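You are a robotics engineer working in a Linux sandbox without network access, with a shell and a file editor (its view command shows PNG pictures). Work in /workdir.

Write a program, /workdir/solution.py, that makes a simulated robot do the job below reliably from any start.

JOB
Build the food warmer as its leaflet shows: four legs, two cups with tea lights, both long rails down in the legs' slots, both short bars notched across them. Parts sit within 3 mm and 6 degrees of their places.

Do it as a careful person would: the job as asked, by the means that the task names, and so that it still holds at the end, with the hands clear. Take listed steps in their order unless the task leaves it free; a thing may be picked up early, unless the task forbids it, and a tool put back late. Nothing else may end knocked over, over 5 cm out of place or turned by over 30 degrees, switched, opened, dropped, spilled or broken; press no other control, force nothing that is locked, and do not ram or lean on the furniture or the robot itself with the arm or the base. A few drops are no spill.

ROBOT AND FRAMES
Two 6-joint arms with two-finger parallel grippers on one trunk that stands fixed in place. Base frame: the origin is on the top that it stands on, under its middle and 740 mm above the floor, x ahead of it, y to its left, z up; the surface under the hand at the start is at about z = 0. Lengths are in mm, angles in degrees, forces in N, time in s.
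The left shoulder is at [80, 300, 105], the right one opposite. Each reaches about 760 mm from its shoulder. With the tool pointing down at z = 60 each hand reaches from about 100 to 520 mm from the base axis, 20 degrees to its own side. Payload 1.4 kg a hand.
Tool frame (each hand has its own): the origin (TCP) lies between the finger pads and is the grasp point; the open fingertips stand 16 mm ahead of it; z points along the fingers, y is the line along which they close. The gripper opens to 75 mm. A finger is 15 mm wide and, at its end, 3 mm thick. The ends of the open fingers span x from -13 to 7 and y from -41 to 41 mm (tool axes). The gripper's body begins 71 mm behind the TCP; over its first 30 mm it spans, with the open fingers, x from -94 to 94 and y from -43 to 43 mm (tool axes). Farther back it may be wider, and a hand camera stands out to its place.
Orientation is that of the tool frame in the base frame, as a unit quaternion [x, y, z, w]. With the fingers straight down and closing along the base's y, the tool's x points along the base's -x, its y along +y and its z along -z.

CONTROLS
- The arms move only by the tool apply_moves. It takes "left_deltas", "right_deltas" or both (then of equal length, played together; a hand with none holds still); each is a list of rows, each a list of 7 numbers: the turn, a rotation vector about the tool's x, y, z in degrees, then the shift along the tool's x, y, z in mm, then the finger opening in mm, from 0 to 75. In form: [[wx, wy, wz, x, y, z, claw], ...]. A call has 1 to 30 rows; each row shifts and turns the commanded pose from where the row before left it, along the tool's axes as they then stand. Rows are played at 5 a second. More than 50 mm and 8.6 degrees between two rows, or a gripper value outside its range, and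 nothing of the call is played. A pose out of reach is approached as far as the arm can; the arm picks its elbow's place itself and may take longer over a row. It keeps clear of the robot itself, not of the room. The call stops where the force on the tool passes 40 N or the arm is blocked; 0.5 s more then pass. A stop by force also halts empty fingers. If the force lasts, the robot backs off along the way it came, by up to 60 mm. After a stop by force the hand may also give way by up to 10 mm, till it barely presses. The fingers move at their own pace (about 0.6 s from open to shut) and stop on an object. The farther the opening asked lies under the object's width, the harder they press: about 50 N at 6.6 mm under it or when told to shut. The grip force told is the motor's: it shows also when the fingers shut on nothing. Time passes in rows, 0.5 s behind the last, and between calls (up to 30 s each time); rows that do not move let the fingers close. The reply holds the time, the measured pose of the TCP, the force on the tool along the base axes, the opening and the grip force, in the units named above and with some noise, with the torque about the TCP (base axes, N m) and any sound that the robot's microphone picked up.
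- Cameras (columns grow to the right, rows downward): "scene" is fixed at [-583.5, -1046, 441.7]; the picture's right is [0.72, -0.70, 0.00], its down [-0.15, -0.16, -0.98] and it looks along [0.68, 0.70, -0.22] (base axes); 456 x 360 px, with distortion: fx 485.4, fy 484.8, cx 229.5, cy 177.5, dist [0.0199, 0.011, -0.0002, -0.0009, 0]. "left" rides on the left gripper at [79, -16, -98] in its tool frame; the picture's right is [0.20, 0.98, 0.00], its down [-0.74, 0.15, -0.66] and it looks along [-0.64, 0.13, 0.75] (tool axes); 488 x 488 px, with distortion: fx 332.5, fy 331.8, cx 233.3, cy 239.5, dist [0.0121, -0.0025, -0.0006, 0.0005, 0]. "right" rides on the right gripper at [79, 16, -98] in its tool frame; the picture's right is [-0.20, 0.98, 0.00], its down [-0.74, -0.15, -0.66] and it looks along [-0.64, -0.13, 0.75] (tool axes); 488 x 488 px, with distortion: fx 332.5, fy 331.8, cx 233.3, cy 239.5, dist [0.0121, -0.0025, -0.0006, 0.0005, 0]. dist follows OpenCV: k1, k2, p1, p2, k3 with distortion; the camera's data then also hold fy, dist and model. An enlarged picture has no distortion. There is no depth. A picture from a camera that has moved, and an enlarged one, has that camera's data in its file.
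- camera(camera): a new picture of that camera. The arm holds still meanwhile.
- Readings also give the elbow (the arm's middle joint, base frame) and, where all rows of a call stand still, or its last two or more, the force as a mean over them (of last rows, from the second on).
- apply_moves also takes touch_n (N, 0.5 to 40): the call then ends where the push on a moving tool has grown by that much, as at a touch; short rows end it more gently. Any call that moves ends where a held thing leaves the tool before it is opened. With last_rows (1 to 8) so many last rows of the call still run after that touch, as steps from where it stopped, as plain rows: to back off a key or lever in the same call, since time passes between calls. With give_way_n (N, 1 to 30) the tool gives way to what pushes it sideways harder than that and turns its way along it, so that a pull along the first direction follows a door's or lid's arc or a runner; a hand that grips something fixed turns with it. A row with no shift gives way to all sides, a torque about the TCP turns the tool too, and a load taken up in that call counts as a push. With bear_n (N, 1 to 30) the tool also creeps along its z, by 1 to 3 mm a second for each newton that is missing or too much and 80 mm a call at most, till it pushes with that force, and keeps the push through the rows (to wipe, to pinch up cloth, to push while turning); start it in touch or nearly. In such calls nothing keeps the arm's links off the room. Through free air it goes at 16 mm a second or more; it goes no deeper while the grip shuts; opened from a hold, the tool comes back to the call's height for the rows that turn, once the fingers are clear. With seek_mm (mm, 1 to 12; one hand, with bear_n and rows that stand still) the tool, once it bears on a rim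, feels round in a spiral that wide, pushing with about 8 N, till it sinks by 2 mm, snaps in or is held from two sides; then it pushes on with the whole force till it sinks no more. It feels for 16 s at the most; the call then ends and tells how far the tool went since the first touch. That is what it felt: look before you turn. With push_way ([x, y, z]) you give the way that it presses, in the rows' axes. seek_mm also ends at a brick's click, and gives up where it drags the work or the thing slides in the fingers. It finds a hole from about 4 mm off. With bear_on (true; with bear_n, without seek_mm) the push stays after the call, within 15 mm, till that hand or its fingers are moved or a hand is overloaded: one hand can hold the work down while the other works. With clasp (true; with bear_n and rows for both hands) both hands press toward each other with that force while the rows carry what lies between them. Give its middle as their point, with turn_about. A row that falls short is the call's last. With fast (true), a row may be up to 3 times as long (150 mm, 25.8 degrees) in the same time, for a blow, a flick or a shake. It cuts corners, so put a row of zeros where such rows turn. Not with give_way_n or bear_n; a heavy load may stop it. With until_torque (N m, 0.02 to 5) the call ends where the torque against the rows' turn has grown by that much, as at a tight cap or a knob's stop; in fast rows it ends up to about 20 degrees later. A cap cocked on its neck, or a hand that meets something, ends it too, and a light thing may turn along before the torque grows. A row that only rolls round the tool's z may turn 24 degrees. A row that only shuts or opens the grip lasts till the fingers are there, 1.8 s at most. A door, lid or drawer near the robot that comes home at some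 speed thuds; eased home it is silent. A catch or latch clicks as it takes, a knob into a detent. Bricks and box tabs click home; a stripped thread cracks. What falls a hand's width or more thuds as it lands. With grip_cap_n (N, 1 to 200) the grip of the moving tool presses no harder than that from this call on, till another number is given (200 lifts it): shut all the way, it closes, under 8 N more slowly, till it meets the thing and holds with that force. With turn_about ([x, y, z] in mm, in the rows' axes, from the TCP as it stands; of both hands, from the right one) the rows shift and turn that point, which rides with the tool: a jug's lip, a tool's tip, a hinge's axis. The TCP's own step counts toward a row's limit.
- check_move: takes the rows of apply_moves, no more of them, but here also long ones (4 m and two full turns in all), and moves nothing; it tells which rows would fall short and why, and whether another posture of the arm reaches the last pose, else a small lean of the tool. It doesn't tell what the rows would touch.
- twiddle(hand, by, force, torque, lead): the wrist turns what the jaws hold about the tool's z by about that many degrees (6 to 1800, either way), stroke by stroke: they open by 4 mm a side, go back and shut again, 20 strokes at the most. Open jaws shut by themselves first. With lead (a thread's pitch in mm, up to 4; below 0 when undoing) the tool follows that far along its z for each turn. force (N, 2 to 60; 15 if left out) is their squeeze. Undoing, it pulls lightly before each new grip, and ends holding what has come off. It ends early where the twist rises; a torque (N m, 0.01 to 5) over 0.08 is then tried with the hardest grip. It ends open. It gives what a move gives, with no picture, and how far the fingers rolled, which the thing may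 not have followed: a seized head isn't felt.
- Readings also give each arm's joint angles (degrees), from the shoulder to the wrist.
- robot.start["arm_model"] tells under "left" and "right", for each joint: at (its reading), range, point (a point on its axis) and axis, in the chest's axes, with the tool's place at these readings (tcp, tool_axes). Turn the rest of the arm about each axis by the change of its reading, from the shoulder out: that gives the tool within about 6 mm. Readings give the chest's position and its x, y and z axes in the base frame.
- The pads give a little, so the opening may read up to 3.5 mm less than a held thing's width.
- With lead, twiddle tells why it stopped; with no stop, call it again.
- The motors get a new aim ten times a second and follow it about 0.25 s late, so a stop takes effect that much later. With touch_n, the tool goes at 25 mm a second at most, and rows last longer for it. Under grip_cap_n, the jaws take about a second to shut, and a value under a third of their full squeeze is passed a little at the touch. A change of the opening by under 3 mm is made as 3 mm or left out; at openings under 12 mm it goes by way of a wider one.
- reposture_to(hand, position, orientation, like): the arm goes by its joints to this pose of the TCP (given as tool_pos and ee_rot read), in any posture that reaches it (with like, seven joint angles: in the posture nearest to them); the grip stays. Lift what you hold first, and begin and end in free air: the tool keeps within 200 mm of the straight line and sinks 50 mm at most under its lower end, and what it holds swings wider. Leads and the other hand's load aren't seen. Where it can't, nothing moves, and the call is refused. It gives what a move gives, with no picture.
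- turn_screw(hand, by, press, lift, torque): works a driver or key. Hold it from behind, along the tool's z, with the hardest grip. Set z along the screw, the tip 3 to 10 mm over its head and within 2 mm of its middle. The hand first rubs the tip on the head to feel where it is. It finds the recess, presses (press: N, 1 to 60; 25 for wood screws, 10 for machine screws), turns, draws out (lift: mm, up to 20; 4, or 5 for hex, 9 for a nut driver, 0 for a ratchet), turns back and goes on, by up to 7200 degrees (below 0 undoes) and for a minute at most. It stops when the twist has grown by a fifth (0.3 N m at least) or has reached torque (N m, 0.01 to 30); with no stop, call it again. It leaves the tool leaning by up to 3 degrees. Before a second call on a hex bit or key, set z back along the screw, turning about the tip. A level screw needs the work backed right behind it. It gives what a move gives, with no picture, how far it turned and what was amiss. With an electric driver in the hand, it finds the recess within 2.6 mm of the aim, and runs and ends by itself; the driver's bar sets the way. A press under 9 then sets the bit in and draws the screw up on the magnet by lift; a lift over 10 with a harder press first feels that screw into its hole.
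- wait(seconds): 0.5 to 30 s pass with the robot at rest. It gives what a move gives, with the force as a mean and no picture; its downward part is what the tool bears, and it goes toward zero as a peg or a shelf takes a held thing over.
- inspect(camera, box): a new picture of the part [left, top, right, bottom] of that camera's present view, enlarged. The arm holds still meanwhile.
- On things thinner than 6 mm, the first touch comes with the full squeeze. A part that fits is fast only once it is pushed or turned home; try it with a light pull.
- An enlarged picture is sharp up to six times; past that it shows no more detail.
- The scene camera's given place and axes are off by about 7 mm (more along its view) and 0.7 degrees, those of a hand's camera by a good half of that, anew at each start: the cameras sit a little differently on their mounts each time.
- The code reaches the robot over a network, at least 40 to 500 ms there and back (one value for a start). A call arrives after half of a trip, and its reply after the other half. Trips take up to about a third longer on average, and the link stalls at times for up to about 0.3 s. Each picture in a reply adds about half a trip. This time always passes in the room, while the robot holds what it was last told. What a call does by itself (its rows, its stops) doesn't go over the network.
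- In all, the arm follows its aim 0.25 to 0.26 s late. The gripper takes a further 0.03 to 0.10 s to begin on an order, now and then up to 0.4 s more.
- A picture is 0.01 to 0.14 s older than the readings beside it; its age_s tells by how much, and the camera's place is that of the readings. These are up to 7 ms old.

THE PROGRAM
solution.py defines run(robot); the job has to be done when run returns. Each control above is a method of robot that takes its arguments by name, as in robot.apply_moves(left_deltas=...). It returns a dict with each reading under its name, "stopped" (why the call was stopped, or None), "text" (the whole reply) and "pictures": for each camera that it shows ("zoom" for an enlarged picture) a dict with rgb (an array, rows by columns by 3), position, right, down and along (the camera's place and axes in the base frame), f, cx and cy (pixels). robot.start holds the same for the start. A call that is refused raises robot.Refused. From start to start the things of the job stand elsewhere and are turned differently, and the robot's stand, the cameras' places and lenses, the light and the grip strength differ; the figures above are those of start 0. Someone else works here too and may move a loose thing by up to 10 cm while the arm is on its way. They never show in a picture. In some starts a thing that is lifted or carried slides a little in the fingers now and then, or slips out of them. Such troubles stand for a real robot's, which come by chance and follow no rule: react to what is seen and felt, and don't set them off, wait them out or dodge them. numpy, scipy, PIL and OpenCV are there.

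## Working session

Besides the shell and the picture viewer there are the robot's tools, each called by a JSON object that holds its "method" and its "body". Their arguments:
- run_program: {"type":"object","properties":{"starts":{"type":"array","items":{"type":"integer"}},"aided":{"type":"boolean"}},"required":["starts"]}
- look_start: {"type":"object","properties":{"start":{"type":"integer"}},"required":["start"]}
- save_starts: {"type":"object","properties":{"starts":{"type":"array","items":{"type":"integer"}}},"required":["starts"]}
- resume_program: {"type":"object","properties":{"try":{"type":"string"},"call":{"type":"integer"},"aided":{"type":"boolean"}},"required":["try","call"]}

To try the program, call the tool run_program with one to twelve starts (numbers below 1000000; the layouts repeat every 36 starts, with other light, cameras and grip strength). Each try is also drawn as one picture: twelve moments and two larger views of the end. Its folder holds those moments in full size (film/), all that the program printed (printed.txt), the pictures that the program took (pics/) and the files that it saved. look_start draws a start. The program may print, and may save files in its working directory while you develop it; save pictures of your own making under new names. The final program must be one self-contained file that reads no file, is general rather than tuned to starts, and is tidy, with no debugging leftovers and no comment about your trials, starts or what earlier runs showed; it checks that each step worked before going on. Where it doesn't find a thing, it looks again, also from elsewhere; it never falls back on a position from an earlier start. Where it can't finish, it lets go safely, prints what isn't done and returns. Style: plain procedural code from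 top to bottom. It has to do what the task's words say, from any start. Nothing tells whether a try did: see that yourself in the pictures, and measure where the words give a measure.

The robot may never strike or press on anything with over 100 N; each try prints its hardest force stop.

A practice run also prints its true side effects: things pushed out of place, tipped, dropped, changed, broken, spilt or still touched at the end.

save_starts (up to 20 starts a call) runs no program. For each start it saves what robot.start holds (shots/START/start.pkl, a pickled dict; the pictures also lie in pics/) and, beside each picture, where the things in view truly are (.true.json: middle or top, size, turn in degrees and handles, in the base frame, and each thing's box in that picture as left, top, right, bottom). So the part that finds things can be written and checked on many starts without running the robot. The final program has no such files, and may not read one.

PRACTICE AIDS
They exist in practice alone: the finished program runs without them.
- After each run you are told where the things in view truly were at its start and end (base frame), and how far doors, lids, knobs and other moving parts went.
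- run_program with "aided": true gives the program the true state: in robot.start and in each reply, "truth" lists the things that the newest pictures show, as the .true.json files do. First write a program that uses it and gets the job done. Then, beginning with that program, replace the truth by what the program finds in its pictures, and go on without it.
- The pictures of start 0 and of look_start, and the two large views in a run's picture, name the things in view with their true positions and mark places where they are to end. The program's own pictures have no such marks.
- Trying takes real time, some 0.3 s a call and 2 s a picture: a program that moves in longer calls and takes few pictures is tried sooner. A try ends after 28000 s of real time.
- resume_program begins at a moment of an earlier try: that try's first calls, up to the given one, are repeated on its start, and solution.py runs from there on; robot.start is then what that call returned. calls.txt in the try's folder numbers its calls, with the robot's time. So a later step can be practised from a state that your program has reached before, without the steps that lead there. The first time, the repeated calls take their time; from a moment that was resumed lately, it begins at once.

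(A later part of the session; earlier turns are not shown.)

```bash
cd /workdir; cat src/j_work.py
```

```text
# ---------------------------------------------------------------- taking and putting

# How well a part has to be lined up over a rim, and how far it can be off once it sits: along and about x, y and z.
LEEWAY = dict(cup=(0.6, 0.6, 2, 2, 2, 20), light=(0.8, 0.8, 2, 2.5, 2.5, 20), leg=(0.6, 0.6, 2, 1.5, 1.5, 1.7),
              rail=(1.4, 0.7, 2, 2, 0.8, 0.4), bar=(1, 1, 2, 2, 1.2, 0.8))
PLAY = dict(cup=(0.6, 0.6, 0.3, 0.3, 0.3, 0.1), light=(1.2, 1.2, 0.3, 0.3, 0.3, 0.1), leg=(0.4, 0.4, 0.15, 0.2, 0.2, 1),
            rail=(0.8, 0.5, 0.2, 2, 0.1, 0.3), bar=(0.8, 0.8, 0.2, 2, 0.15, 0.5))
GRIP = dict(cup=25, light=15, leg=200, rail=200, bar=200)
HOVER, UP, PATIENCE = 4.5, np.array([0, 0, 1.0]), 30
RUBS = ((0, 0, 0), (2.5, 0, 1), (-2.5, 0, -1), (0, 2.5, 1), (0, -2.5, -1))


def line_up(hand, tool, leeway, tries=16):
    """Settles the tool at a pose, judged by the error at its pads."""
    goal = readings_for(hand, tool)
    settle(hand, goal, slopes_of(hand, goal, shift(*PAD)) / np.c_[[2, 1.2, 1.5, 1.5, 3, 1.5]] / leeway, tries)


def approach(hand, part, grasp, opening, way=UP):
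    """Brings a hand over a part and measures that from near by. Tells whether it lies as was planned for."""
    kind, planned = part["kind"], part["pose"]
    tool = planned @ grasp
    state["tried"].append((hand, readings_for(hand, tool)))
    over = middle(kind, planned) @ way + min(extent(kind, way @ planned[:3, :3]), SIZE[kind][2] + 25) / 2 + 10
    over -= (at(tool, hand_balls(hand, opening)[BODY_BALLS:, :3]) @ way).min()
    stands = [shift(*way * (max(over + back * tool[:3, 2] @ way, 0) + up)) @ tool @ shift(0, 0, -back)
              for up in (0, 30) for back in (70, 45, 20)]
    joints = readings_for(hand, np.array(stands))
    gaps = clearance(hand, joints, hand_balls(hand, 75), obstacles(hand, part))[0]
    travel(hand, joints[np.argmax(np.minimum(gaps, 12) + 3 * np.minimum(joint_room(joints), 0))].clip(LOWEST, HIGHEST), 75)
    for spread in (8, 2):
        sight(hand, part, spread)
        change = untwist(inv(planned) @ part["pose"])
        if norm(change[:3]) > 35 or norm(change[3:]) > 15:
            return False
        if spread == 8:
            glide(hand, shift(*over * way) @ part["pose"] @ grasp, claw=opening)
    line_up(hand, shift(*over * way) @ part["pose"] @ grasp, 2)
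    return True


def take(hand, part, grasp):
    """Picks a part up, or takes it from the other hand."""
    kind, offered = part["kind"], OTHER[hand] in state["held"]
    width, way = extent(kind, grasp[:3, 1]), part["pose"][:3, 2] if offered else UP
    if not approach(hand, part, grasp, width + (SPARE if offered else spare_for(part["pose"])), way):
        return
    tool = part["pose"] @ grasp
    glide(hand, shift(*way) @ tool, 6)
    if (at(true_pose(hand), PAD) - at(tool, PAD)) @ way < 5.5:
        line_up(hand, tool, 1, 4)
    if norm(at(true_pose(hand), PAD) - at(tool, PAD)) > 5:
        glide(hand, shift(*way * 40) @ true_pose(hand), 6, free=False)
        forget(part)
        raise RuntimeError(f"something is in the way to a {kind}")
    relax(hand, claw=0, rest=6, grip_cap_n=GRIP[kind])
    dbg.say("gripped", kind, state["opening"][hand])  #DBG
    if not -4 < state["opening"][hand] - width < 2.5:
        withdraw(hand, max(width, state["opening"][hand]), way * 40)
        forget(part)
        raise RuntimeError(f"the fingers missed a {kind}")
    state["held"] = {hand: part}
    part.update(in_hand=inv(grasp), grasp=grasp, width=width, bias=np.zeros(3), tries=0)
    if not offered:
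        part["origin"] = part["pose"]
        glide(hand, shift(0, 0, 35) @ true_pose(hand), 4, free=False)


def drag(kind):
    """Drags a part that no hand can get around into the open, by pressing the fingertips on it."""
    plans = [plan for part, hand in itertools.product(loose(kind), SIDE) for plan in drag_plans(hand, part)]
    if not plans:
        for part in loose(kind):
            forget(part)
        raise RuntimeError(f"no {kind} is within reach")
    _, hand, part, press, way = min(plans, key=cost_of)
    dbg.say("DRAG", kind, hand, way[:3, 3])  #DBG
    park(OTHER[hand])
    if approach(hand, part, press, 0):
        tool = shift(0, 0, -9) @ part["pose"] @ press
        glide(hand, tool, 4, free=False)
        glide(hand, way @ tool, 4, free=False)
        glide(hand, shift(0, 0, 40) @ true_pose(hand), 6, free=False)
        part["pose"] = way @ part["pose"]


def holds(hand):
    return -4 < state["opening"][hand] - state["held"][hand]["width"] < 2.5


def relax(hand, **options):
    """Takes the push out of an arm without moving it."""
    play(hand, state["joints"][hand] + sag_and_drag(hand, angles(hand)[None])[0], **options)


def withdraw(hand, width, way):
    """Opens the fingers a little and draws them away."""
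    relax(hand, rest=1)
    play(hand, [], claw=width + 12, rest=4)
    glide(hand, shift(*way) @ true_pose(hand), 6, free=False)


def let_go(hand):
    part = state["held"][hand]
    part["pose"] = pose_of(part)
    del state["held"][hand]
    withdraw(hand, part["width"], UP * (50 if part["kind"] == "leg" else 30))


def put_down(hand):
    """Lets go of a part where it was picked up, or else at a free spot of the table."""
    part, blocks = state["held"][hand], obstacles(hand)
    kind, origin = part["kind"], part["origin"]
    x, y, yaw = state["random"].uniform((150, -330, 0), (470, 330, 360), (400, 3)).T
    spots = shift(x, y, 0) @ turn(2, yaw)
    spots = np.r_[spots, spots @ shift(*-origin[:2, 3], -lowest(kind, origin)) @ origin]
    points = at(spots, part_balls(kind, np.eye(4))[:, :3])
    gaps = np.min([distance(points, other).min(1) for other in blocks], 0)
    for poses in (origin[None], spots[gaps > min(70, gaps.max() - 15)]):
        costs, poses = reach_costs(hand, poses, inv(part["in_hand"])[None], part["width"] + 12, blocks, slack=3)
        if costs[0] < np.inf:
            tool = poses[0] @ inv(part["in_hand"])
            travel(hand, raised(hand, readings_for(hand, tool).clip(LOWEST, HIGHEST), [45])[0])
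            glide(hand, tool, 4, free=False)
            return let_go(hand)
    raise RuntimeError(f"there is no place to put a {kind} down")


def hand_over(giver, places):
    """Passes the held part to the other hand, which takes it the right way up."""
    part, taker = state["held"][giver], OTHER[giver]
    park(taker)
    _, joints, grasp = hand_over_plan(giver, part, part["in_hand"], taker_wishes(taker, part, places))
    if joints is None:
        put_down(giver)
        raise RuntimeError(f"a {part['kind']} cannot be brought to its place as it was held")
    travel(giver, joints)
    see_held(giver, look_at(giver, part["kind"], pose_of(part)))
    part["pose"], width = pose_of(part), part["width"]
    attempt(take, taker, part, grasp)
    empty = giver if taker in state["held"] else taker
    if empty == giver:
        withdraw(giver, width, -60 * true_pose(giver)[:3, 2])
    else:
        glide(taker, true_pose(taker) @ shift(0, 0, -50), 6, free=False)
    park(empty)


def height_over(hand, seat):
    """How far the higher end of the held part is above its seat."""
    part = state["held"][hand]
    reach = 0.8 * SIZE[part["kind"]][0]
    return at(inv(seat) @ pose_of(part), [(reach, 0, 0), (-reach, 0, 0)])[:, 2].max()


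def stroke_model(hand, seat, gate):
    """The joint angles from which the shoulder alone would swing the held part into a gate, and the weights of their errors."""
    part = state["held"][hand]
    goal = readings_for(hand, seat @ shift(0, 0, gate) @ inv(part["in_hand"]))
    slopes = slopes_of(hand, goal, part["in_hand"])
    shoulder = np.eye(6)[1] / slopes[2, 1]
    weights = slopes - np.outer((slopes @ shoulder) * (1, 1, 0, 1, 1, 1), slopes[2])
    return goal + HOVER * shoulder, weights / np.array(LEEWAY[part["kind"]])[:, None], shoulder


def pass_gate(hand, base, seat, gate):
    """Lines the held part up over a rim and swings it in. Gives the base's pose as last measured, or None if it would not line up."""
    goal, weights, shoulder = stroke_model(hand, base @ seat, gate)
    for _ in range(4):
        if norm(weights @ (angles(hand) - goal)) > 7 and gate == GATES[state["held"][hand]["kind"]][0]:
            glide(hand, true_pose(hand, goal + 13 * shoulder), 6)
            settle(hand, goal + 10 * shoulder, weights / 3.5, 5)
        settle(hand, goal, weights)
        base = measure(hand)
        goal, weights, shoulder = stroke_model(hand, base @ seat, gate)
        dbg.say("hover", weights @ (angles(hand) - goal))  #DBG
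        if norm(weights @ (angles(hand) - goal)) < 1.6:
            break
    if norm(weights @ (angles(hand) - goal)) > 4:
        return None
    for push in (3, 6):
        if height_over(hand, base @ seat) > gate - 2:
            lead(hand, [angles(hand) - (height_over(hand, base @ seat) - gate + push) * shoulder], free=False)
            dbg.say("stroke", untwist(inv(base @ seat) @ pose_of(state["held"][hand])))  #DBG
    return base


def lower(hand, seat, low_enough):
    """Leads the held part down to its seat, and rubs it about where it comes to a stand too high."""
    part = state["held"][hand]
    height, end, stands = height_over(hand, seat), LET_GO[part["kind"]], 0
    while height > end + 1 and stands < (len(RUBS) if height > low_enough else 1):
        x, y, spin = RUBS[stands]
        rubbed = shift(x, y, max(height - 8, end - 3)) @ turn(2, 4 * spin * (part["kind"] == "leg"))
        glide(hand, seat @ rubbed @ inv(part["in_hand"]), 3, free=False)
        height, last = height_over(hand, seat), height
        stands = 0 if height < last - 2 else stands + 1
        dbg.say("down", stands, untwist(inv(seat) @ pose_of(part)))  #DBG


def seat_for(hand, place):
    """The pose on the base in which a hand can bring its part to a place, or None."""
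    part = state["held"][hand]
    costs, seats = place_costs(hand, part, place, inv(part["in_hand"])[None], slack=3)
    return inv(base_pose()) @ seats[0] if costs[0] < np.inf else None


def put(hand, place):
    """Sets the held part into its place and checks that it sits."""
    part = state["held"][hand]
    kind, seat = part["kind"], seat_for(hand, place)
    gate, low_enough = GATES[kind][0], min(GATES[kind][-1] - 2, 6)
    park(OTHER[hand])
    entry = readings_for(hand, base_pose() @ seat @ shift(0, 0, gate) @ inv(part["in_hand"])).clip(LOWEST, HIGHEST)
    state["tried"].append((hand, entry))
    travel(hand, raised(hand, entry, [70 if kind == "leg" else 40])[0])
    state["doubts"][36:, 36:] += np.diag([0.5, 0.5, 0.2]) ** 2
    base = measure(hand)
    for _ in range(4):
        if seat_for(hand, place) is None:
            return
        base = pass_gate(hand, base, seat, gate)
        if base is None:
            break
        lower(hand, base @ seat, low_enough)
        base = measure(hand)
        height = height_over(hand, base @ seat)
        dbg.say("PASSED", kind, gate, "height", height, untwist(inv(base @ seat) @ pose_of(part)))  #DBG
        if norm((inv(base @ seat) @ pose_of(part))[:2, 3]) > max(4.5, gate / 3):
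            break
        if height < low_enough:
            let_go(hand)
            glide(hand, true_pose(hand) @ shift(0, 0, -25), claw=75, free=False)
            return check(hand, part, place)
        gate = min(GATES[kind], key=lambda gate: abs(gate - height))
        if abs(gate - height) < 4:
            # It stands on the rim, which tells how far it was misjudged along the line of sight.
            ray = true_pose(hand)[:3, :3] @ (part["in_hand"][:3, 3] - state["mount"][hand][:3, 3])
            correction = 0.7 * (gate - height) * ray / min(ray[2], -0.6 * norm(ray)) @ true_pose(hand)[:3, :3]
            part.update(bias=part["bias"] + correction, in_hand=shift(*correction) @ part["in_hand"])
        glide(hand, shift(0, 0, gate + HOVER - height) @ true_pose(hand), 3, free=False)
    raise RuntimeError(f"a {kind} does not go in")


def judge(views, part, place):
    """The pose on the base of a part that sits in this place. If it does not, gives None and measures it as loose."""
    kind, nominal = PLACES[place]
    base = see_base(views, placed(SHAPES[kind][1], base_pose() @ nominal))
    if base is None:
        return None
    seat, others = base @ seat_of(place), solids_near(at(base, nominal[:3, 3]), part)
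    pose, _, share = fit(views, SHAPES[kind], [seat], doubt(PLAY[kind]), others)
    guesses = [seat @ shift(0, 0, gate) for gate in GATES[kind]] + [seat @ other for other in ALIKE[kind][1:]] + [part["pose"]]
    free, _, free_share = fit(views, SHAPES[kind], guesses, doubt((2, 2, 2, 3, 2, 0.1 if SIZE[kind][3] else 2)), others)
    off = untwist(inv(base @ nominal) @ pose)
    dbg.say("CHECK", kind, share, off, "free", free_share, untwist(inv(base @ nominal) @ free))  #DBG
    rise = abs(off[2]) + 0.8 * SIZE[kind][0] * abs(np.radians(off[4]))
    turned = tilt_of(free) > 45 or kind == "leg" and abs(free[:3, 0] @ seat[:3, 0]) < 0.7
    if share > max(0.5, free_share - (0.02 if turned else 0.06)) and norm(off[:2]) < 3 and rise < 2 and abs(off[3]) < 6:
        return nominal @ twist(off * (1, 1, 0, kind in ("rail", "bar"), 0, not SIZE[kind][3]))
    part.update(pose=free, share=free_share)


def check(hand, part, place):
    """Looks whether a part sits in its place, from the side too if it is flat or in doubt. Then it counts as part of the warmer."""
    kind, nominal = PLACES[place]
    part["share"] = 0
    on_base = judge(look_at(hand, kind, base_pose() @ nominal), part, place)
    if on_base is None or kind in ("rail", "bar"):
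        target = base_pose() @ nominal
        for joints in viewpoints(hand, middle(kind, target), 170, 300, 2, floor=60, across=target[:3, 0]):
            travel(hand, joints)
            before, on_base = on_base, judge(look_at(hand, kind, target), part, place)
            if (before is None) == (on_base is None):
                break
    if on_base is None:
        if part["share"] < 0.55:
            forget(part)
        raise RuntimeError(f"a {kind} does not sit in its place")
    part.update(place=place, on_base=on_base)


def open_places():
    """The places of the first kind of part that is not complete."""
    places = [place for place in range(len(PLACES)) if all(part["place"] != place for part in on_warmer())]
    return [place for place in places if PLACES[place][0] == PLACES[places[0]][0]]


def bring(hand, places):
    """Takes the held part to the place it was meant for or to another, passes it on, or puts it back for a new grip."""
    part = state["held"][hand]
    part["tries"] += 1
    if part["tries"] > 3:
        return put_down(hand)
    for place in sorted(places, key=lambda place: place != part["meant_for"]):
        if part["meant_for"] != OTHER[hand] and seat_for(hand, place) is not None:
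            return put(hand, place)
    hand_over(hand, places)


def after_slip(hand, places):
    """Looks whether a part that left the fingers has dropped into its place. Otherwise it has to be found anew."""
    part = state["held"][hand]
    part["pose"] = pose_of(part)
    del state["held"][hand]
    park(hand)
    target = middle(part["kind"], part["pose"])
    for place in places:
        if norm((target - at(base_pose(), PLACES[place][1][:3, 3]))[:2]) < 25:
            for joints in viewpoints(hand, target, 170, 350, 1, floor=60):
                travel(hand, joints, 75)
                return check(hand, part, place)
    forget(part)


def next_step(places):
    kind = PLACES[places[0]][0]
    for hand in state["held"]:
        if not holds(hand):
            return after_slip(hand, places)
    for hand in list(state["adrift"]):
        park(hand)
    if "base" in state["last_seen"]:
        return look_for("base")
    for hand in state["held"]:
        return bring(hand, places)
    if missing(kind):
        look_for(kind)
    job = choose_job(places)
    if not job:
        return drag(kind)
    part, hand, part["pose"], grasp, part["meant_for"] = job
    park(OTHER[hand])
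    take(hand, part, grasp)


def attempt(step, *arguments):
    """Runs a step, and tells of any trouble."""
    try:
        step(*arguments)
    except (RuntimeError, state["robot"].Refused) as trouble:
        print(trouble)
        dbg.say("TROUBLE", trouble)  #DBG


def work():
    steps = 0
    while open_places() and steps < PATIENCE:
        dbg.checkpoint()  #DBG
        done = len(on_warmer())
        attempt(next_step, open_places())
        steps += 1
        if len(on_warmer()) > done:
            steps, state["tried"] = 0, []
    for hand in SIDE:
        if hand in state["held"]:
            attempt(put_down, hand)
        if hand in state["held"]:
            attempt(let_go, hand)
        attempt(park, hand)
    left_over = [kind for place, (kind, _) in enumerate(PLACES) if all(part["place"] != place for part in on_warmer())]
    print("Not in place: " + ", ".join(left_over) if left_over else "The food warmer is built.")


def run(robot):
    begin(robot)
    survey()
    work()
```

```bash
cd /workdir; cat src/c_fit.py src/i_look.py
```

```text
# ---------------------------------------------------------------- fitting a shape to pictures

def make_view(picture, hand):
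    """A picture without distortion, with the gripper that hides part of it."""
    rgb, focal, centre = picture["rgb"], picture["f"], np.array([picture["cx"], picture["cy"]])
    if "dist" in picture:
        lens = np.array([[focal, 0, centre[0]], [0, picture["fy"], centre[1]], [0, 0, 1]])
        ideal = np.array([[focal, 0, centre[0]], [0, focal, centre[1]], [0, 0, 1]])
        maps = cv2.initUndistortRectifyMap(lens, np.array(picture["dist"]), None, ideal, rgb.shape[1::-1], cv2.CV_32FC1)
        rgb = cv2.remap(rgb, *maps, cv2.INTER_CUBIC, borderMode=cv2.BORDER_REPLICATE)
    track(hand, camera_pose(picture) @ inv(state["given_mount"][hand]))
    return locate_view(dict(rgb=rgb, focal=focal, centre=centre, hand=hand, joints=angles(hand), opening=state["opening"][hand]))


def smooth(view):
    return cv2.GaussianBlur(view["rgb"].astype(np.float32) + 12, (0, 0), 0.7)


def locate_view(view):
    """Gives a view its place by the arm's latest calibration."""
    tool = true_pose(view["hand"], view["joints"])
    view.update(tool=tool, pose=tool @ state["mount"][view["hand"]], gripper=placed(finger_shape(view["opening"])[1], tool))
    return view


def pixels(view, points):
    local = (points - view["pose"][:3, 3]) @ view["pose"][:3, :3]
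    return local[..., :2] / np.maximum(local[..., 2:], 1) * view["focal"] + view["centre"]


def in_sight(view, points, blockers, border=4):
    """Which points lie in the picture with no blocker in front of them."""
    uv, eye = pixels(view, points), view["pose"][:3, 3]
    free = ((points - eye) @ view["pose"][:3, 2] > 20) & (uv > border).all(1)
    free &= (uv < np.array(view["rgb"].shape[1::-1]) - 1 - border).all(1)
    free[free] = ~hidden(points[free], eye, blockers, 0.8)
    return free


def edge_points(view, shape, pose, blockers, spacing, border=4):
    """Points on the visible edges of a shape, in its own frame, and the edges' directions there."""
    edges, solids = shape
    eye = at(inv(pose), view["pose"][:3, 3])
    length = norm(pixels(view, at(pose, edges[:, :3])) - pixels(view, at(pose, edges[:, 3:6])), axis=1)
    count = np.clip(length / spacing + np.arange(len(edges)) * 0.618 % 1, 0, 150).astype(int)
    rows = np.repeat(edges, count, 0)
    share = (np.arange(len(rows)) - np.repeat(np.cumsum(count) - count, count) + 0.5) / np.repeat(count, count)
    along = rows[:, 3:6] - rows[:, :3]
    points = rows[:, :3] + along * share[:, None]
    across = unit(np.cross(along, points - eye))
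    facing = (across * rows[:, 7:]).sum(1)
    points += across * np.where(facing < 0, -rows[:, 6], rows[:, 6])[:, None]
    keep = in_sight(view, at(pose, points), blockers, border) & ((np.abs(facing) > 0.7) | ~rows[:, 7:].any(1))
    keep[keep] = ~hidden(points[keep], eye, solids, -0.15)
    return points[keep], unit(along[keep])


def edge_geometry(view, points, along, pose):
    """Where edge points lie in the picture, their normals there, and how far a twist moves them that way."""
    uv = pixels(view, at(pose, points))
    normals = unit(pixels(view, at(pose, points + 0.1 * along)) - uv)[:, ::-1] * (-1, 1)
    in_camera = inv(view["pose"]) @ pose
    local = at(in_camera, points)
    slope = np.c_[normals, -(normals * local[:, :2]).sum(1) / local[:, 2]] * view["focal"] / local[:, 2:]
    slope = slope @ in_camera[:3, :3]
    return uv, normals, np.c_[slope, np.radians(np.cross(points, slope))]


def crowding(uv, points, along):
    """How many of a shape's edges coincide in the picture at each edge point."""
    i, j = cKDTree(uv).query_pairs(2.4, output_type="ndarray").T
    other_edge = norm(np.cross(points[i] - points[j], along[i]), axis=1) > 1
    return 1 + np.bincount(np.r_[i[other_edge], j[other_edge]], minlength=len(uv))


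def edges_across(view, uv, normals, reach):
    """The offsets and strengths of the picture's edges along each normal."""
    steps = np.arange(-reach - 1, reach + 1.01, 0.5)
    colours = 0
    for aside in (-1.5, 0, 1.5):
        spots = (uv + aside * normals[:, ::-1] * (1, -1))[:, None] + steps[:, None] * normals[:, None]
        colours += cv2.remap(view["image"], spots.astype(np.float32), None, cv2.INTER_CUBIC,
                             borderMode=cv2.BORDER_REPLICATE) / 3
    change = (colours[:, 2:] - colours[:, :-2]) / colours[:, 1:-1]
    contrast = np.sqrt(change.mean(2) ** 2 + 9 * change.var(2))
    linear = contrast * colours.mean(2)[:, 1:-1] ** 2
    before, here, after = linear[:, :-2], linear[:, 1:-1], linear[:, 2:]
    peak, contrast = (here > before) & (here >= after), contrast[:, 1:-1]
    offsets = steps[2:-2] + 0.25 * (before - after) / np.minimum(before - 2 * here + after, -1e-9) * peak
    return offsets, peak * contrast ** 2 / (contrast ** 2 + 0.03 ** 2) * np.minimum(contrast / 0.15 + 0.4, 1)


def edge_maps(view, spread):
    """For each of twelve directions, how much of an edge there is within so many pixels."""
    maps = view["maps"]
    if not maps:
        logs = np.log(view["image"])
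        logs = logs + 2 * (logs - logs.mean(2, keepdims=True))
        dx, dy = cv2.Sobel(logs, cv2.CV_32F, 1, 0) / 8, cv2.Sobel(logs, cv2.CV_32F, 0, 1) / 8
        cos, sin = (cv2.GaussianBlur(m.mean(2), (0, 0), 1) for m in (dx * dx - dy * dy, 2 * dx * dy))
        size = np.hypot(cos, sin) + 1e-9
        strength = size / (size + 0.025 ** 2) * np.minimum(1.3 * size / cv2.dilate(size, np.ones((5, 5))), 1)
        match = (np.maximum(cos * np.cos(a) + sin * np.sin(a), 0) / size for a in np.arange(12) * np.pi / 6)
        maps[0] = [(255 * strength * np.square(m * m)).astype(np.uint8) for m in match]
    if spread not in maps:
        disc = cv2.getStructuringElement(cv2.MORPH_ELLIPSE, (2 * spread + 1,) * 2)
        wide = [cv2.GaussianBlur(cv2.dilate(m, disc), (0, 0), 0.5 + spread / 2) for m in maps[0]]
        maps[spread] = np.pad(wide, ((0, 0), (1, 1), (1, 1)), constant_values=38)
    return maps[spread]


def search(view, shape, guess, covariance, blockers, keep):
    """The few poses within the given doubt at which the shape's edges best meet the picture's."""
    random = np.random.default_rng(0)
    points, along = edge_points(view, shape, guess, blockers, 5, -10)
    if len(points) < 8:
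        return [guess]
    chosen = random.permutation(len(points))[:160]
    points = points[chosen]
    _, normals, slopes = edge_geometry(view, points, along[chosen], guess)
    direction = np.round(np.arctan2(normals[:, 1], normals[:, 0]) * 12 / np.pi).astype(int) % 12
    variances, axes = np.linalg.eigh(covariance)
    scale = (axes * np.sqrt(variances.clip(0))).T

    def score(trials, spread):
        maps, uv = edge_maps(view, spread), pixels(view, at(guess @ twist(trials @ scale), points))
        spots = np.rint(uv + 1).astype(int).clip(0, np.array(maps.shape[:0:-1]) - 1)
        return maps[direction, spots[..., 1], spots[..., 0]].mean(1) / 255 - 0.004 * (trials ** 2).sum(1)

    metric = scale @ slopes.T @ slopes @ scale.T / len(points)
    trials = random.normal(size=(2500, 6)) * np.linspace(0, 2, 2500)[:, None] ** 0.4
    for spread in [s for s in (12, 6, 3, 1) if s < max(0.8 * np.sqrt(np.trace(metric)), 2)]:
        stride = np.linalg.cholesky(inv(metric / (0.6 * spread) ** 2 + 4 * np.eye(6))).T
        trials = trials[np.argsort(-score(trials, spread))[:30]]
        for size in (1, 1, 1, 0.5, 0.5):
            near = trials[:, None] + size * random.normal(size=(30, 24, 6)) @ stride
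            near[:, 0] = trials
            scores = score(near.reshape(-1, 6), spread).reshape(30, -1)
            trials = near[np.arange(30), scores.argmax(1)]
    best = []
    for trial in trials[np.argsort(-scores.max(1))]:
        if all((trial - other) @ metric @ (trial - other) > 4 for other in best):
            best.append(trial)
    return [guess @ twist(trial @ scale) for trial in best[:keep]]


def refine(views, shape, pose, guess, covariance, blockers, widths=(4, 2.5, 1.5, 1, 0.7)):
    """Draws a pose onto the pictures' edges. Gives its merit, the pose, its covariance and the share of edges found."""
    prior = inv(covariance + 1e-6 * np.eye(6))
    for width in widths:
        found = []
        for view, solids in zip(views, blockers):
            points, along = edge_points(view, shape, pose, solids, 4)
            if len(points) > 2:
                uv, normals, slopes = edge_geometry(view, points, along, pose)
                found.append((slopes, crowding(uv, points, along), *edges_across(view, uv, normals, int(3 * width + 1))))
        if not found:
            return -30, guess, covariance, 0
        slopes, crowds, offsets, strengths = (np.concatenate(column) for column in zip(*found))
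        step, off_guess = np.zeros(6), untwist(inv(guess) @ pose)
        for _ in range(6):
            votes = strengths * np.exp(-0.5 * ((offsets - (slopes @ step)[:, None]) / width) ** 2)
            weight = 1 / (votes.sum(1) + 0.25) / (2 * width) ** 2 / crowds
            information = slopes.T @ (slopes * (weight * votes.sum(1))[:, None]) + prior
            step = np.linalg.solve(information, slopes.T @ (weight * (votes * offsets).sum(1)) - prior @ off_guess)
        pose = pose @ twist(step)
    merit = ((votes.max(1) - 0.3 - 0.003 * off_guess @ prior @ off_guess) / crowds).sum()
    return merit, pose, inv(information), votes.max(1).sum() / (len(votes) + 10)


def fit(views, shape, guesses, covariance, others=()):
    """The best pose of a shape near one of the guesses, its covariance, and the share of its edges that were found.
    The views are of one scene, the widest first, and each narrows the search for the next."""
    views = [dict(view, image=smooth(view), maps={}) for view in views]
    blockers = [view["gripper"] + list(others) for view in views]
    results = [(0, guess, covariance / 25, 0, guess) for guess in guesses]
    for count, view in enumerate(views):
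        results = [refine(views[:count + 1], shape, start, guess, covariance, blockers) + (guess,)
                   for _, pose, spread, _, guess in results
                   for start in search(view, shape, pose, narrower(25 * spread, 2 * covariance), blockers[count], 1 + 4 // len(results))]
        results = sorted(results, key=lambda result: -result[0])[:2]
    dbg.fitted(views, shape, results[0][1:4], blockers, results[0][4], covariance)  #DBG
    return results[0][1:4]


# ---------------------------------------------------------------- looking

FOLDED, STRETCHED = (-36, 8, 81, -24, -108), (-12, -18, 76, -36, -108)
SWEEP = [(swing, *STRETCHED) for swing in (-25, 5, 35, 65, 95)] + [(swing, *FOLDED) for swing in (125, 90, 55, 20, -15, -48)]
# Poses in which a part may be taken for what it seemed to be.
ALIKE = {kind: [np.eye(4), shift(0, 0, SIZE[kind][2]) @ turn(0, 180)] for kind in GATES}
ALIKE["leg"] += [pose @ turn(2, 90) for pose in ALIKE["leg"]]
# The share of its edges by which a part is known.
ENOUGH = dict(cup=0.42, light=0.3, leg=0.4, rail=0.42, bar=0.42)


def mirrored(hand, joints):
    return np.array(joints, float) * (1 if hand == "left" else np.array([-1, 1, 1, 1, -1, -1]))


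def rise(hand):
    """Lifts a hand straight up out of unknown surroundings, and parks it."""
    play(hand, raised(hand, angles(hand), np.arange(20, max(290 - true_pose(hand)[2, 3], 21), 30)))
    play(hand, [parked(hand)])
    anchor(hand)


def sweep(hand, openings):
    """Pictures from high above of all that lies around an arm. The fingers hide other spots as their opening changes."""
    park(hand)
    views = []
    for posture, claw in zip(SWEEP, itertools.cycle(openings)):
        play(hand, [mirrored(hand, posture)], None if hand in state["held"] else claw, rest=3)
        views.append(photo(hand))
    play(hand, [parked(hand)])
    return views


def on_warmer():
    return [part for part in state["parts"] if "place" in part]


def warmer_shape(apart_from=None):
    """The shape of the base with all that sits in it."""
    edges, solids = [SHAPES["base"][0]], list(SHAPES["base"][1])
    for part in on_warmer():
        if part is not apart_from:
            own, pose = SHAPES[part["kind"]][0], part["on_base"]
            edges.append(np.c_[at(pose, own[:, :3]), at(pose, own[:, 3:6]), own[:, 6], own[:, 7:] @ pose[:3, :3].T])
            solids += placed(SHAPES[part["kind"]][1], pose)
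    return np.concatenate(edges), solids


def solids_near(point, apart_from=None):
    """The solids of base, parts and holding fingers that may hide something at this point."""
    near = [(part["kind"], pose_of(part)) for part in state["parts"] if part is not apart_from] + [("base", base_pose())]
    solids = [solid for kind, pose in near if distance(point, part_block(kind, pose)) < 130 for solid in placed(SHAPES[kind][1], pose)]
    return solids + [solid for hand in state["held"] for solid in placed(finger_shape(state["opening"][hand])[1], true_pose(hand))]


def see_base(views, others=(), apart_from=None):
    """Where the base lies as judged from the arm's present posture, or None. The calibration learns from it."""
    fits = []
    for widening in (1, 9):
        fits.append(fit(views, warmer_shape(apart_from), [base_pose()], widening * base_doubt(views[0]), others))
        if fits[0][2] > 0.55:
            break
    seen, covariance, share = max(fits, key=lambda result: result[2])
    if share < 0.35:
        return None
    in_camera = inv(views[0]["pose"]) @ seen
    learn_from_base(views[0], seen, covariance)
    return [locate_view(view) for view in views][0]["pose"] @ in_camera


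def find_base(views):
    """Looks for the base anywhere in these views, and tells whether it was found."""
    before = state["errors"][36:].copy(), state["doubts"].copy()
    for _, patch in patches(from_above(views, (DARK, GREY), (13,)), 112, 80)[:4]:
        state["errors"][36:] = *patch[:2, 3], before[0][2] + (yaw_of(patch) - before[0][2] + 90) % 180 - 90
        state["doubts"][36:], state["doubts"][:, 36:] = 0, 0
        state["doubts"][36:, 36:] = np.diag([15, 15, 4]) ** 2
        if any(see_base([view]) is not None for view in best_views(views, "base", base_pose())[:3]):
            return True
    state["errors"][36:], state["doubts"] = before
    return False


def look_from(hand, postures):
    views = []
    for joints in postures:
        travel(hand, joints)
        views.append(photo(hand))
    return views


def calibrate(hand, views):
    """Learns an arm's errors from the base, seen in the given views and from further postures."""
    for view in best_views(views, "base", base_pose())[:4]:
        see_base([locate_view(view)])
    target = base_pose()[:3, 3]
    for joints in viewpoints(hand, target, 240, 480, 6, floor=150) or viewpoints(hand, target, 480, 700, 4, floor=150):
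        views += look_from(hand, [joints])
        see_base(views[-1:])
    park(hand)


def survey():
    """Calibrates both arms and finds the base, the parts and what else stands around."""
    for hand in SIDE:
        rise(hand)
    views = {hand: sweep(hand, (75, 75, 10)) for hand in SIDE}
    for hand in SIDE:
        calibrate_mount(hand, [view for view in views[hand] if view["opening"] > 70])
        views[hand] = [locate_view(view) for view in views[hand]]
    if not any(find_base(views[hand] or sweep(hand, (10, 75))) for hand in SIDE):
        raise RuntimeError("the base was not found")
    state["fixtures"] = leaflet_blocks(views["left"] + views["right"])
    for hand in SIDE:
        calibrate(hand, views[hand])
    views = [locate_view(view) for hand in SIDE for view in views[hand]]
    for kind in GATES:
        find(kind, views, strays=False)
    dbg.parts()  #DBG
    state["racks"] = [block(shift(*part["pose"][:2, 3], 0) @ turn(2, yaw_of(part["pose"])), 24, 24, 28) for part in loose("leg")
                      if tilt_of(part["pose"]) < 20]
    edge_y = min(at(part["pose"], [(x * SIZE[part["kind"]][0], 0, 0) for x in (1, -1)])[:, 1].min() for part in state["parts"]) - 65
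    state["fixtures"] = leaflet_blocks(views) + [block(shift(500, edge_y - 300, 0), 170, 300, 215),
                                                 block(shift(300, edge_y - 300, 0), 100, 300, 80)]
    dbg.keep(views)  #DBG


def seen_points(view, kind, pose):
    return at(pose, edge_points(view, SHAPES[kind], pose, view["gripper"], 4)[0])


def look_at(hand, kind, pose):
    """A picture, and an enlarged one of the part at this pose and of what lies just under it."""
    view = photo(hand)
    points = seen_points(view, kind, pose)
    return [view] + ([close_up(view, np.r_[points, points - (0, 0, 10)], 16)] if len(points) else [])


def lengthwise(kind, pose, step):
    """Guesses along a long part, since a fit does not slide far that way."""
    return list(pose @ shift(step * np.array([0, -1, 1, -2, 2, -3, 3] if SIZE[kind][0] > 50 else [0]), 0, 0))


def sight(hand, part, spread):
    """Measures a loose part that should be in sight, within about so many mm of where it was.
    A slim part is taken not to stand on its head, and a thin one not to lean by itself."""
    kind, pose = part["kind"], part["pose"]
    others, guesses = solids_near(middle(kind, pose), part), lengthwise(kind, pose, 2 + spread / 3)
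    view = photo(hand)
    yaw = 0.1 if SIZE[kind][3] else spread * min(30 / SIZE[kind][0], 1)
    roll = 0.4 if kind in ("rail", "bar") and tilt_of(pose) < 10 else 1.5
    frame = inv(pose) @ shift(*middle(kind, pose)) @ turn(2, yaw_of(pose) if kind in ("rail", "bar") else 0)
    covariance = doubt((spread / len(guesses) ** 0.5, spread, spread / 2, roll, 1.5, yaw), frame)
    pose, _, share = fit([view], SHAPES[kind], guesses, covariance, others)
    points = seen_points(view, kind, pose)
    if len(points):
        guesses = [alike for alike in pose @ np.array(ALIKE[kind]) if SIZE[kind][3] or tilt_of(alike) < 140]
        covariance = doubt((1.5, 1.5, 2, roll, 1.5, min(yaw, 3)), frame)
        pose, _, share = fit([view, close_up(view, points)], SHAPES[kind], guesses, covariance, others)
    dbg.say("sight", share, dbg.off(kind, pose))  #DBG
    if share < ENOUGH[kind]:
        forget(part)
        raise RuntimeError(f"a {kind} is no longer where it was")
    part["pose"] = pose


def forget(part):
    """Drops a part from the list unless it is held, and remembers where to look for it."""
    if all(part is not held for held in state["held"].values()):
        state["last_seen"][part["kind"]] = middle(part["kind"], part["pose"])
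        state["given_up"].append((part["kind"], middle(part["kind"], part["pose"])))
        state["parts"] = [other for other in state["parts"] if other is not part]


def see_held(hand, views):
    """Measures how the part lies in the hand. It can only have slid and turned between the pads."""
    part = state["held"][hand]
    kind, tool = part["kind"], views[0]["tool"]
    views = [dict(view, pose=views[0]["pose"], gripper=views[0]["gripper"]) for view in views]
    pads, gripped = tool @ shift(*PAD), shift(*-PAD) @ inv(part["grasp"])
    x, _, z, _, angle, _ = untwist(shift(*-PAD - part["bias"]) @ part["in_hand"] @ inv(gripped))
    slid, others = shift(x, 0, z) @ turn(1, angle) @ gripped, solids_near(tool[:3, 3], part)
    pose, _, share = fit(views, SHAPES[kind], [pads @ slid], doubt((1.5, 0.3, 1.5, 0.4, 2, 0.4), inv(slid)), others)
    if share < 0.68:
        down = -pads[2, :3] * (1, 0, 1)
        guesses = [pads @ shift(*way * down) @ turn(1, angle) @ slid for way in (0, 12, 24) for angle in (0, -18, 18)]
        moved, _, moved_share = fit(views, SHAPES[kind], guesses + lengthwise(kind, pose, 4),
                                    doubt((4, 0.3, 5, 0.4, 8, 0.4), inv(slid)), others)
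        if moved_share > share + 0.04:
            pose, share = moved, moved_share
            dbg.say("SLID", kind, share, untwist(inv(pads) @ pose @ inv(gripped)))  #DBG
    if share < 0.45:
        raise RuntimeError(f"the {kind} has moved in the hand")
    part["in_hand"] = shift(*part["bias"]) @ inv(tool) @ pose


def measure(hand):
    """Measures the held part, and gives the pose of the base under it."""
    part = state["held"][hand]
    views = look_at(hand, part["kind"], pose_of(part))
    see_held(hand, views)
    base = see_base(views, placed(SHAPES[part["kind"]][1], pose_of(part)))
    if base is None:
        state["last_seen"]["base"] = base_pose()[:3, 3]
        raise RuntimeError("the base is no longer where it was")
    return base


def look_for(kind):
    """Looks for a thing around where it was last seen, and then everywhere."""
    spot = state["last_seen"].pop(kind, base_pose()[:3, 3]) * (1, 1, 0)
    views = []
    for hand, everywhere in itertools.product(sorted(SIDE, key=lambda hand: -SIDE[hand] * spot[1]), (False, True)):
        park(OTHER[hand])
        views += sweep(hand, (10, 75, 75)) if everywhere else look_from(hand, viewpoints(hand, spot, 240, 450, 4, floor=150))
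        dbg.looked(kind, views)  #DBG
        if kind == "base" and views and find_base(views):
            return
        if kind != "base":
            find(kind, [locate_view(view) for view in views], strays=True)
            dbg.parts()  #DBG
            if not missing(kind):
                return
```

```bash
cd /workdir; cat src/b_models.py; diff src_024/b_models.py src/b_models.py; diff src_024/c_fit.py src/c_fit.py; cat tools/b1.py tools/gm.py
```

```text
# ---------------------------------------------------------------- the shapes of parts and fingers

def edge(start, end, radius=0, outward=(0, 0, 0)):
    """With a radius it is the outline of a rounded edge, which shows only toward the outward side."""
    return [np.r_[start, end, radius, outward]]


def loop(points):
    return [e for a, b in zip(points, np.roll(points, -1, 0)) for e in edge(a, b)]


def circle(radius, z, centre=(0, 0)):
    return loop(rim(radius * 1.001, z, 48, centre))


def square(half, z, centre=(0, 0)):
    return loop([(centre[0] + a * half, centre[1] + b * half, z) for a, b in CORNERS])


def base_shape():
    edges, solids = [], [box((-111, -79, 1), (111, 79, 12)), box((-109, -77, 0), (109, 77, 13))]
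    for s in (1, -1):
        edges += edge((-109, s * 77, 10), (109, s * 77, 10), 3, (0, s * 0.7, 0.7))
        edges += edge((s * 109, -77, 10), (s * 109, 77, 10), 3, (s * 0.7, 0, 0.7))
        edges += circle(27.1, 19.1, (s * 40, 0)) + circle(24.3, 19.1, (s * 40, 0))
    for x, y in np.multiply(CORNERS, (90, 56)):
        edges += square(13.73, 35, (x, y)) + square(9.55, 35, (x, y))
        for a, b in np.multiply(CORNERS, 13.73):
            edges += edge((x + a, y + b, 16), (x + a, y + b, 35))
        solids.append(box((x - 13.73, y - 13.73, 13), (x + 13.73, y + 13.73, 35)))
    return edges, solids


def cup_shape():
    return circle(23.5, 20) + circle(20.77, 20) + circle(23.5, 1.3), [drum(23.4, 1.3, 19.9, count=32)]


def light_shape():
    """The wick counts several times over, since it alone tells which way up the light is."""
    wick = edge((0, 0, 25), (0, 0, 30), 0.72) + edge((0, 0, 30), (0, 0, 25), 0.72)
    return circle(19, 23.7) + circle(18.3, 24) + circle(19, 0.65) + 4 * wick, [drum(18.95, 0.65, 23.6, count=32)]


def leg_shape():
    """The short edges count several times over, since they tell the distance better than the rounded long ones."""
    edges, solids = 4 * square(8.78, 2) + 2 * square(8.78, 73.9), [box((-8.78, -8.78, 2), (8.78, 8.78, 73.9))]
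    for a, b in np.multiply(CORNERS, 8.78):
        edges += edge((a, b, 2), (a, b, 86.5)) + edge((a, 0.418 * b, 73.9), (a, 0.418 * b, 86.5))
    for side in (6.23, -6.23):
        foot, neck, top = ([(a * x, side + b * y, z) for a, b in CORNERS] for x, y, z in
                           ((8.78, 2.55, 73.9), (8.78, 2.55, 86.5), (7.5, 1.27, 88)))
        edges += loop(neck) + loop(top)
        solids.append(hull(foot + neck + top))
    return edges, solids


def strip_shape(half_outline, blocks):
    """A flat part 6 mm thick, from half of its outline and the blocks (x0, x1, z0, z1) that fill that half.
    The short edges count several times over, since they alone tell where it is along its length."""
    outline = half_outline + [(-x, z) for x, z in half_outline[::-1]]
    edges = [e for y in (3, -3) for e in loop([(x, y, z) for x, z in outline])]
    edges += [e for e in edges if abs(e[5] - e[2]) > 3] + 3 * [e for x, z in outline for e in edge((x, -3, z), (x, 3, z))]
    return edges, [box((s * x0, -3, z0), (s * x1, 3, z1)) for x0, x1, z0, z1 in blocks for s in (1, -1)]


def rail_shape():
    outline = [(78.4, 0), (80, 1.6), (80, 4), (100, 4), (100, 1.6), (101.6, 0), (112, 0), (112, 20.2), (108.2, 24),
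               (46.7, 24), (45.7, 23), (45.7, 11.6), (38.3, 11.6), (38.3, 23), (37.3, 24)]
    return strip_shape(outline, [(0, 37.3, 0, 24), (0, 78.4, 0, 11.6), (46.7, 108.2, 4, 24), (101.6, 112, 0, 20.2)])


def bar_shape():
    outline = [(51.1, 0), (52.3, 1.2), (52.3, 12.4), (59.7, 12.4), (59.7, 1.2), (60.9, 0), (80, 0), (80, 20.2), (76.2, 24)]
    return strip_shape(outline, [(0, 51.1, 0, 24), (0, 76.2, 12.4, 24), (60.9, 80, 0, 20.2)])


def finger_shape(opening):
    """The edges of both fingers, and the solids of the gripper that its camera sees, in the tool frame."""
    lines = [((7.36, -0.06, 4), (7.26, 3.25, -50)), ((7.5, 3.28, 12), (7.43, 6.66, -7)),
             ((7.69, 7.57, -13), (7.81, 21.17, -46)), ((-17.15, 0.04, 0), (-54.72, 2.49, -42))]
    lines += [((6.25, 0.6, 16), (6.25, 1.9, 16))] * 3
    edges, solids = [], [box((-94, -44, -85), (6, 44, -63))]
    for s in (1, -1):
        for line in lines:
            edges += edge(*(np.add(line, (0, opening / 2, 0)) * (1, s, 1)))
        solids += placed(FINGER[s], shift(0, s * opening / 2, 0))
    return np.array(edges), solids


def finger_solids(s):
    levels = [(15, -4, 0, 2.5), (-10, -25, 0.8, 6.5), (-46, -58, 2.7, 20), (-62, -94, 3.5, 22)]
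    rings = [[(x, s * y, z) for x in (back, 7) for y in (inner, outer)] for z, back, inner, outer in levels]
    return [hull(a + b) for a, b in zip(rings, rings[1:])]


FINGER = {s: finger_solids(s) for s in (1, -1)}
SHAPES = {kind: (np.array(edges), solids) for kind, (edges, solids) in
          dict(base=base_shape(), cup=cup_shape(), light=light_shape(), leg=leg_shape(), rail=rail_shape(),
               bar=bar_shape()).items()}
47,49c47,50
<     edges, solids = square(8.85, 2) + square(8.85, 73.9), [box((-8.85, -8.85, 2), (8.85, 8.85, 73.9))]
<     for a, b in np.multiply(CORNERS, 8.85):
<         edges += edge((a, b, 2), (a, b, 86.5)) + edge((a, 0.407 * b, 73.9), (a, 0.407 * b, 86.5))
---
>     """The short edges count several times over, since they tell the distance better than the rounded long ones."""
>     edges, solids = 4 * square(8.78, 2) + 2 * square(8.78, 73.9), [box((-8.78, -8.78, 2), (8.78, 8.78, 73.9))]
>     for a, b in np.multiply(CORNERS, 8.78):
>         edges += edge((a, b, 2), (a, b, 86.5)) + edge((a, 0.418 * b, 73.9), (a, 0.418 * b, 86.5))
52c53
<                            ((8.85, 2.62, 73.9), (8.85, 2.62, 86.5), (7.5, 1.27, 88)))
---
>                            ((8.78, 2.55, 73.9), (8.78, 2.55, 86.5), (7.5, 1.27, 88)))
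59c60,61
<     """A flat part 6 mm thick, from half of its outline and the blocks (x0, x1, z0, z1) that fill that half."""
---
>     """A flat part 6 mm thick, from half of its outline and the blocks (x0, x1, z0, z1) that fill that half.
>     The short edges count several times over, since they alone tell where it is along its length."""
62c64
<     edges += [e for x, z in outline for e in edge((x, -3, z), (x, 3, z))]
---
>     edges += [e for e in edges if abs(e[5] - e[2]) > 3] + 3 * [e for x, z in outline for e in edge((x, -3, z), (x, 3, z))]
79,80c81,82
<     lines = [((8.4, -0.93, 13), (8.76, 2.63, -48)), ((7.32, 3.33, 12), (7.41, 6.61, -7)),
<              ((7.64, 7.55, -13), (7.9, 21.01, -46)), ((-6.69, -0.33, 12), (-39.12, 1.4, -24))]
---
>     lines = [((7.36, -0.06, 4), (7.26, 3.25, -50)), ((7.5, 3.28, 12), (7.43, 6.66, -7)),
>              ((7.69, 7.57, -13), (7.81, 21.17, -46)), ((-17.15, 0.04, 0), (-54.72, 2.49, -42))]
70a71,77
> def crowding(uv, points, along):
>     """How many of a shape's edges coincide in the picture at each edge point."""
>     i, j = cKDTree(uv).query_pairs(2.4, output_type="ndarray").T
>     other_edge = norm(np.cross(points[i] - points[j], along[i]), axis=1) > 1
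>     return 1 + np.bincount(np.r_[i[other_edge], j[other_edge]], minlength=len(uv))
> 
> 
115c122
<     uv, normals, _ = edge_geometry(view, points, along[chosen], guess)
---
>     _, normals, slopes = edge_geometry(view, points, along[chosen], guess)
120,122d126
<     def project(trials):
<         return pixels(view, at(guess @ twist(trials @ scale), points))
< 
124,125c128,129
<         maps = edge_maps(view, spread)
<         spots = np.rint(project(trials) + 1).astype(int).clip(0, np.array(maps.shape[:0:-1]) - 1)
---
>         maps, uv = edge_maps(view, spread), pixels(view, at(guess @ twist(trials @ scale), points))
>         spots = np.rint(uv + 1).astype(int).clip(0, np.array(maps.shape[:0:-1]) - 1)
128,129c132
<     motion = (project(0.01 * np.eye(6)) - uv).reshape(6, -1) / 0.01
<     metric = motion @ motion.T / len(points)
---
>     metric = scale @ slopes.T @ slopes @ scale.T / len(points)
131c134
<     for spread in [s for s in (12, 6, 3, 1) if s < max(0.6 * np.sqrt(np.trace(metric)), 2)]:
---
>     for spread in [s for s in (12, 6, 3, 1) if s < max(0.8 * np.sqrt(np.trace(metric)), 2)]:
147c150
<     """Draws a pose onto the pictures' edges. Gives it with its covariance, and how well each edge point was found."""
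---
>     """Draws a pose onto the pictures' edges. Gives its merit, the pose, its covariance and the share of edges found."""
155c158
<                 found.append((slopes, *edges_across(view, uv, normals, int(3 * width + 1))))
---
>                 found.append((slopes, crowding(uv, points, along), *edges_across(view, uv, normals, int(3 * width + 1))))
157,158c160,161
<             return guess, covariance, np.zeros(100)
<         slopes, offsets, strengths = (np.concatenate(column) for column in zip(*found))
---
>             return -30, guess, covariance, 0
>         slopes, crowds, offsets, strengths = (np.concatenate(column) for column in zip(*found))
162c165
<             weight = 1 / (votes.sum(1) + 0.25) / (2 * width) ** 2
---
>             weight = 1 / (votes.sum(1) + 0.25) / (2 * width) ** 2 / crowds
166c169,170
<     return pose, inv(information), votes.max(1)
---
>     merit = ((votes.max(1) - 0.3 - 0.003 * off_guess @ prior @ off_guess) / crowds).sum()
>     return merit, pose, inv(information), votes.max(1).sum() / (len(votes) + 10)
174c178
<     results = [(guess, covariance / 25, None, guess) for guess in guesses]
---
>     results = [(0, guess, covariance / 25, 0, guess) for guess in guesses]
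177c181
<                    for pose, spread, _, guess in results
---
>                    for _, pose, spread, _, guess in results
179,182c183,185
<         results = sorted(results, key=lambda result: -(result[2] - 0.3).sum())[:2]
<     pose, spread, votes, guess = results[0]
<     dbg.fitted(views, shape, (pose, spread, votes.sum() / (len(votes) + 10)), blockers, guess, covariance)  #DBG
<     return pose, spread, votes.sum() / (len(votes) + 10)
---
>         results = sorted(results, key=lambda result: -result[0])[:2]
>     dbg.fitted(views, shape, results[0][1:4], blockers, results[0][4], covariance)  #DBG
>     return results[0][1:4]
from sv import *
import re
def loadfit(d,n):
    f=pickle.load(open(f'runs/{d}/fits/{n:03d}.pkl','rb')); V=[dbg.unpack(v) for v in f['views']]
    f['others']=f['blockers'][0][len(V[0]['gripper']):]; f['n']=n; f['V']=sorted(V,key=lambda v:v['focal']); return f
if __name__=='__main__':
  for d in ['021_start0','021_start7','021_start10','021_start3']:
    for l in open(f'runs/{d}/dbg.txt'):
        m=re.search(r'fit (\d+) warmer share (\S+)',l)
        if m and float(m[2])<0.5:
            f=loadfit(d,int(m[1])); t=time.time()
            cov=doubt((3,3,2,.6,.6,.6),inv(f['guess'])@f['V'][0]['tool'])
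            P,_,sh=fit(f['V'],f['shape'],[f['guess']],cov,f['others'])
            print(d,m[1],len(f['V']),m[2],'%.2f'%sh,untwist(inv(f['guess']@twist(np.zeros(6)))@P),untwist(inv(f['V'][0]['tool'])@P@inv(f['guess'])@f['V'][0]['tool']),'%.1fs'%(time.time()-t))
import sys,glob,cv2; sys.path.insert(0,'/workdir/tools')
from mont import mont
ims=[]; d=None
for a in sys.argv[2:]:
    if '_' in a: d=a; continue
    n,_,i=a.partition('.'); ims+=[cv2.imread(f) for f in sorted(glob.glob('/workdir/runs/%s/fits/%03d_%s_*.jpg'%(d,int(n),i or '*')))]
mont(ims,'/workdir/pics/m.png',int(sys.argv[1]))
```

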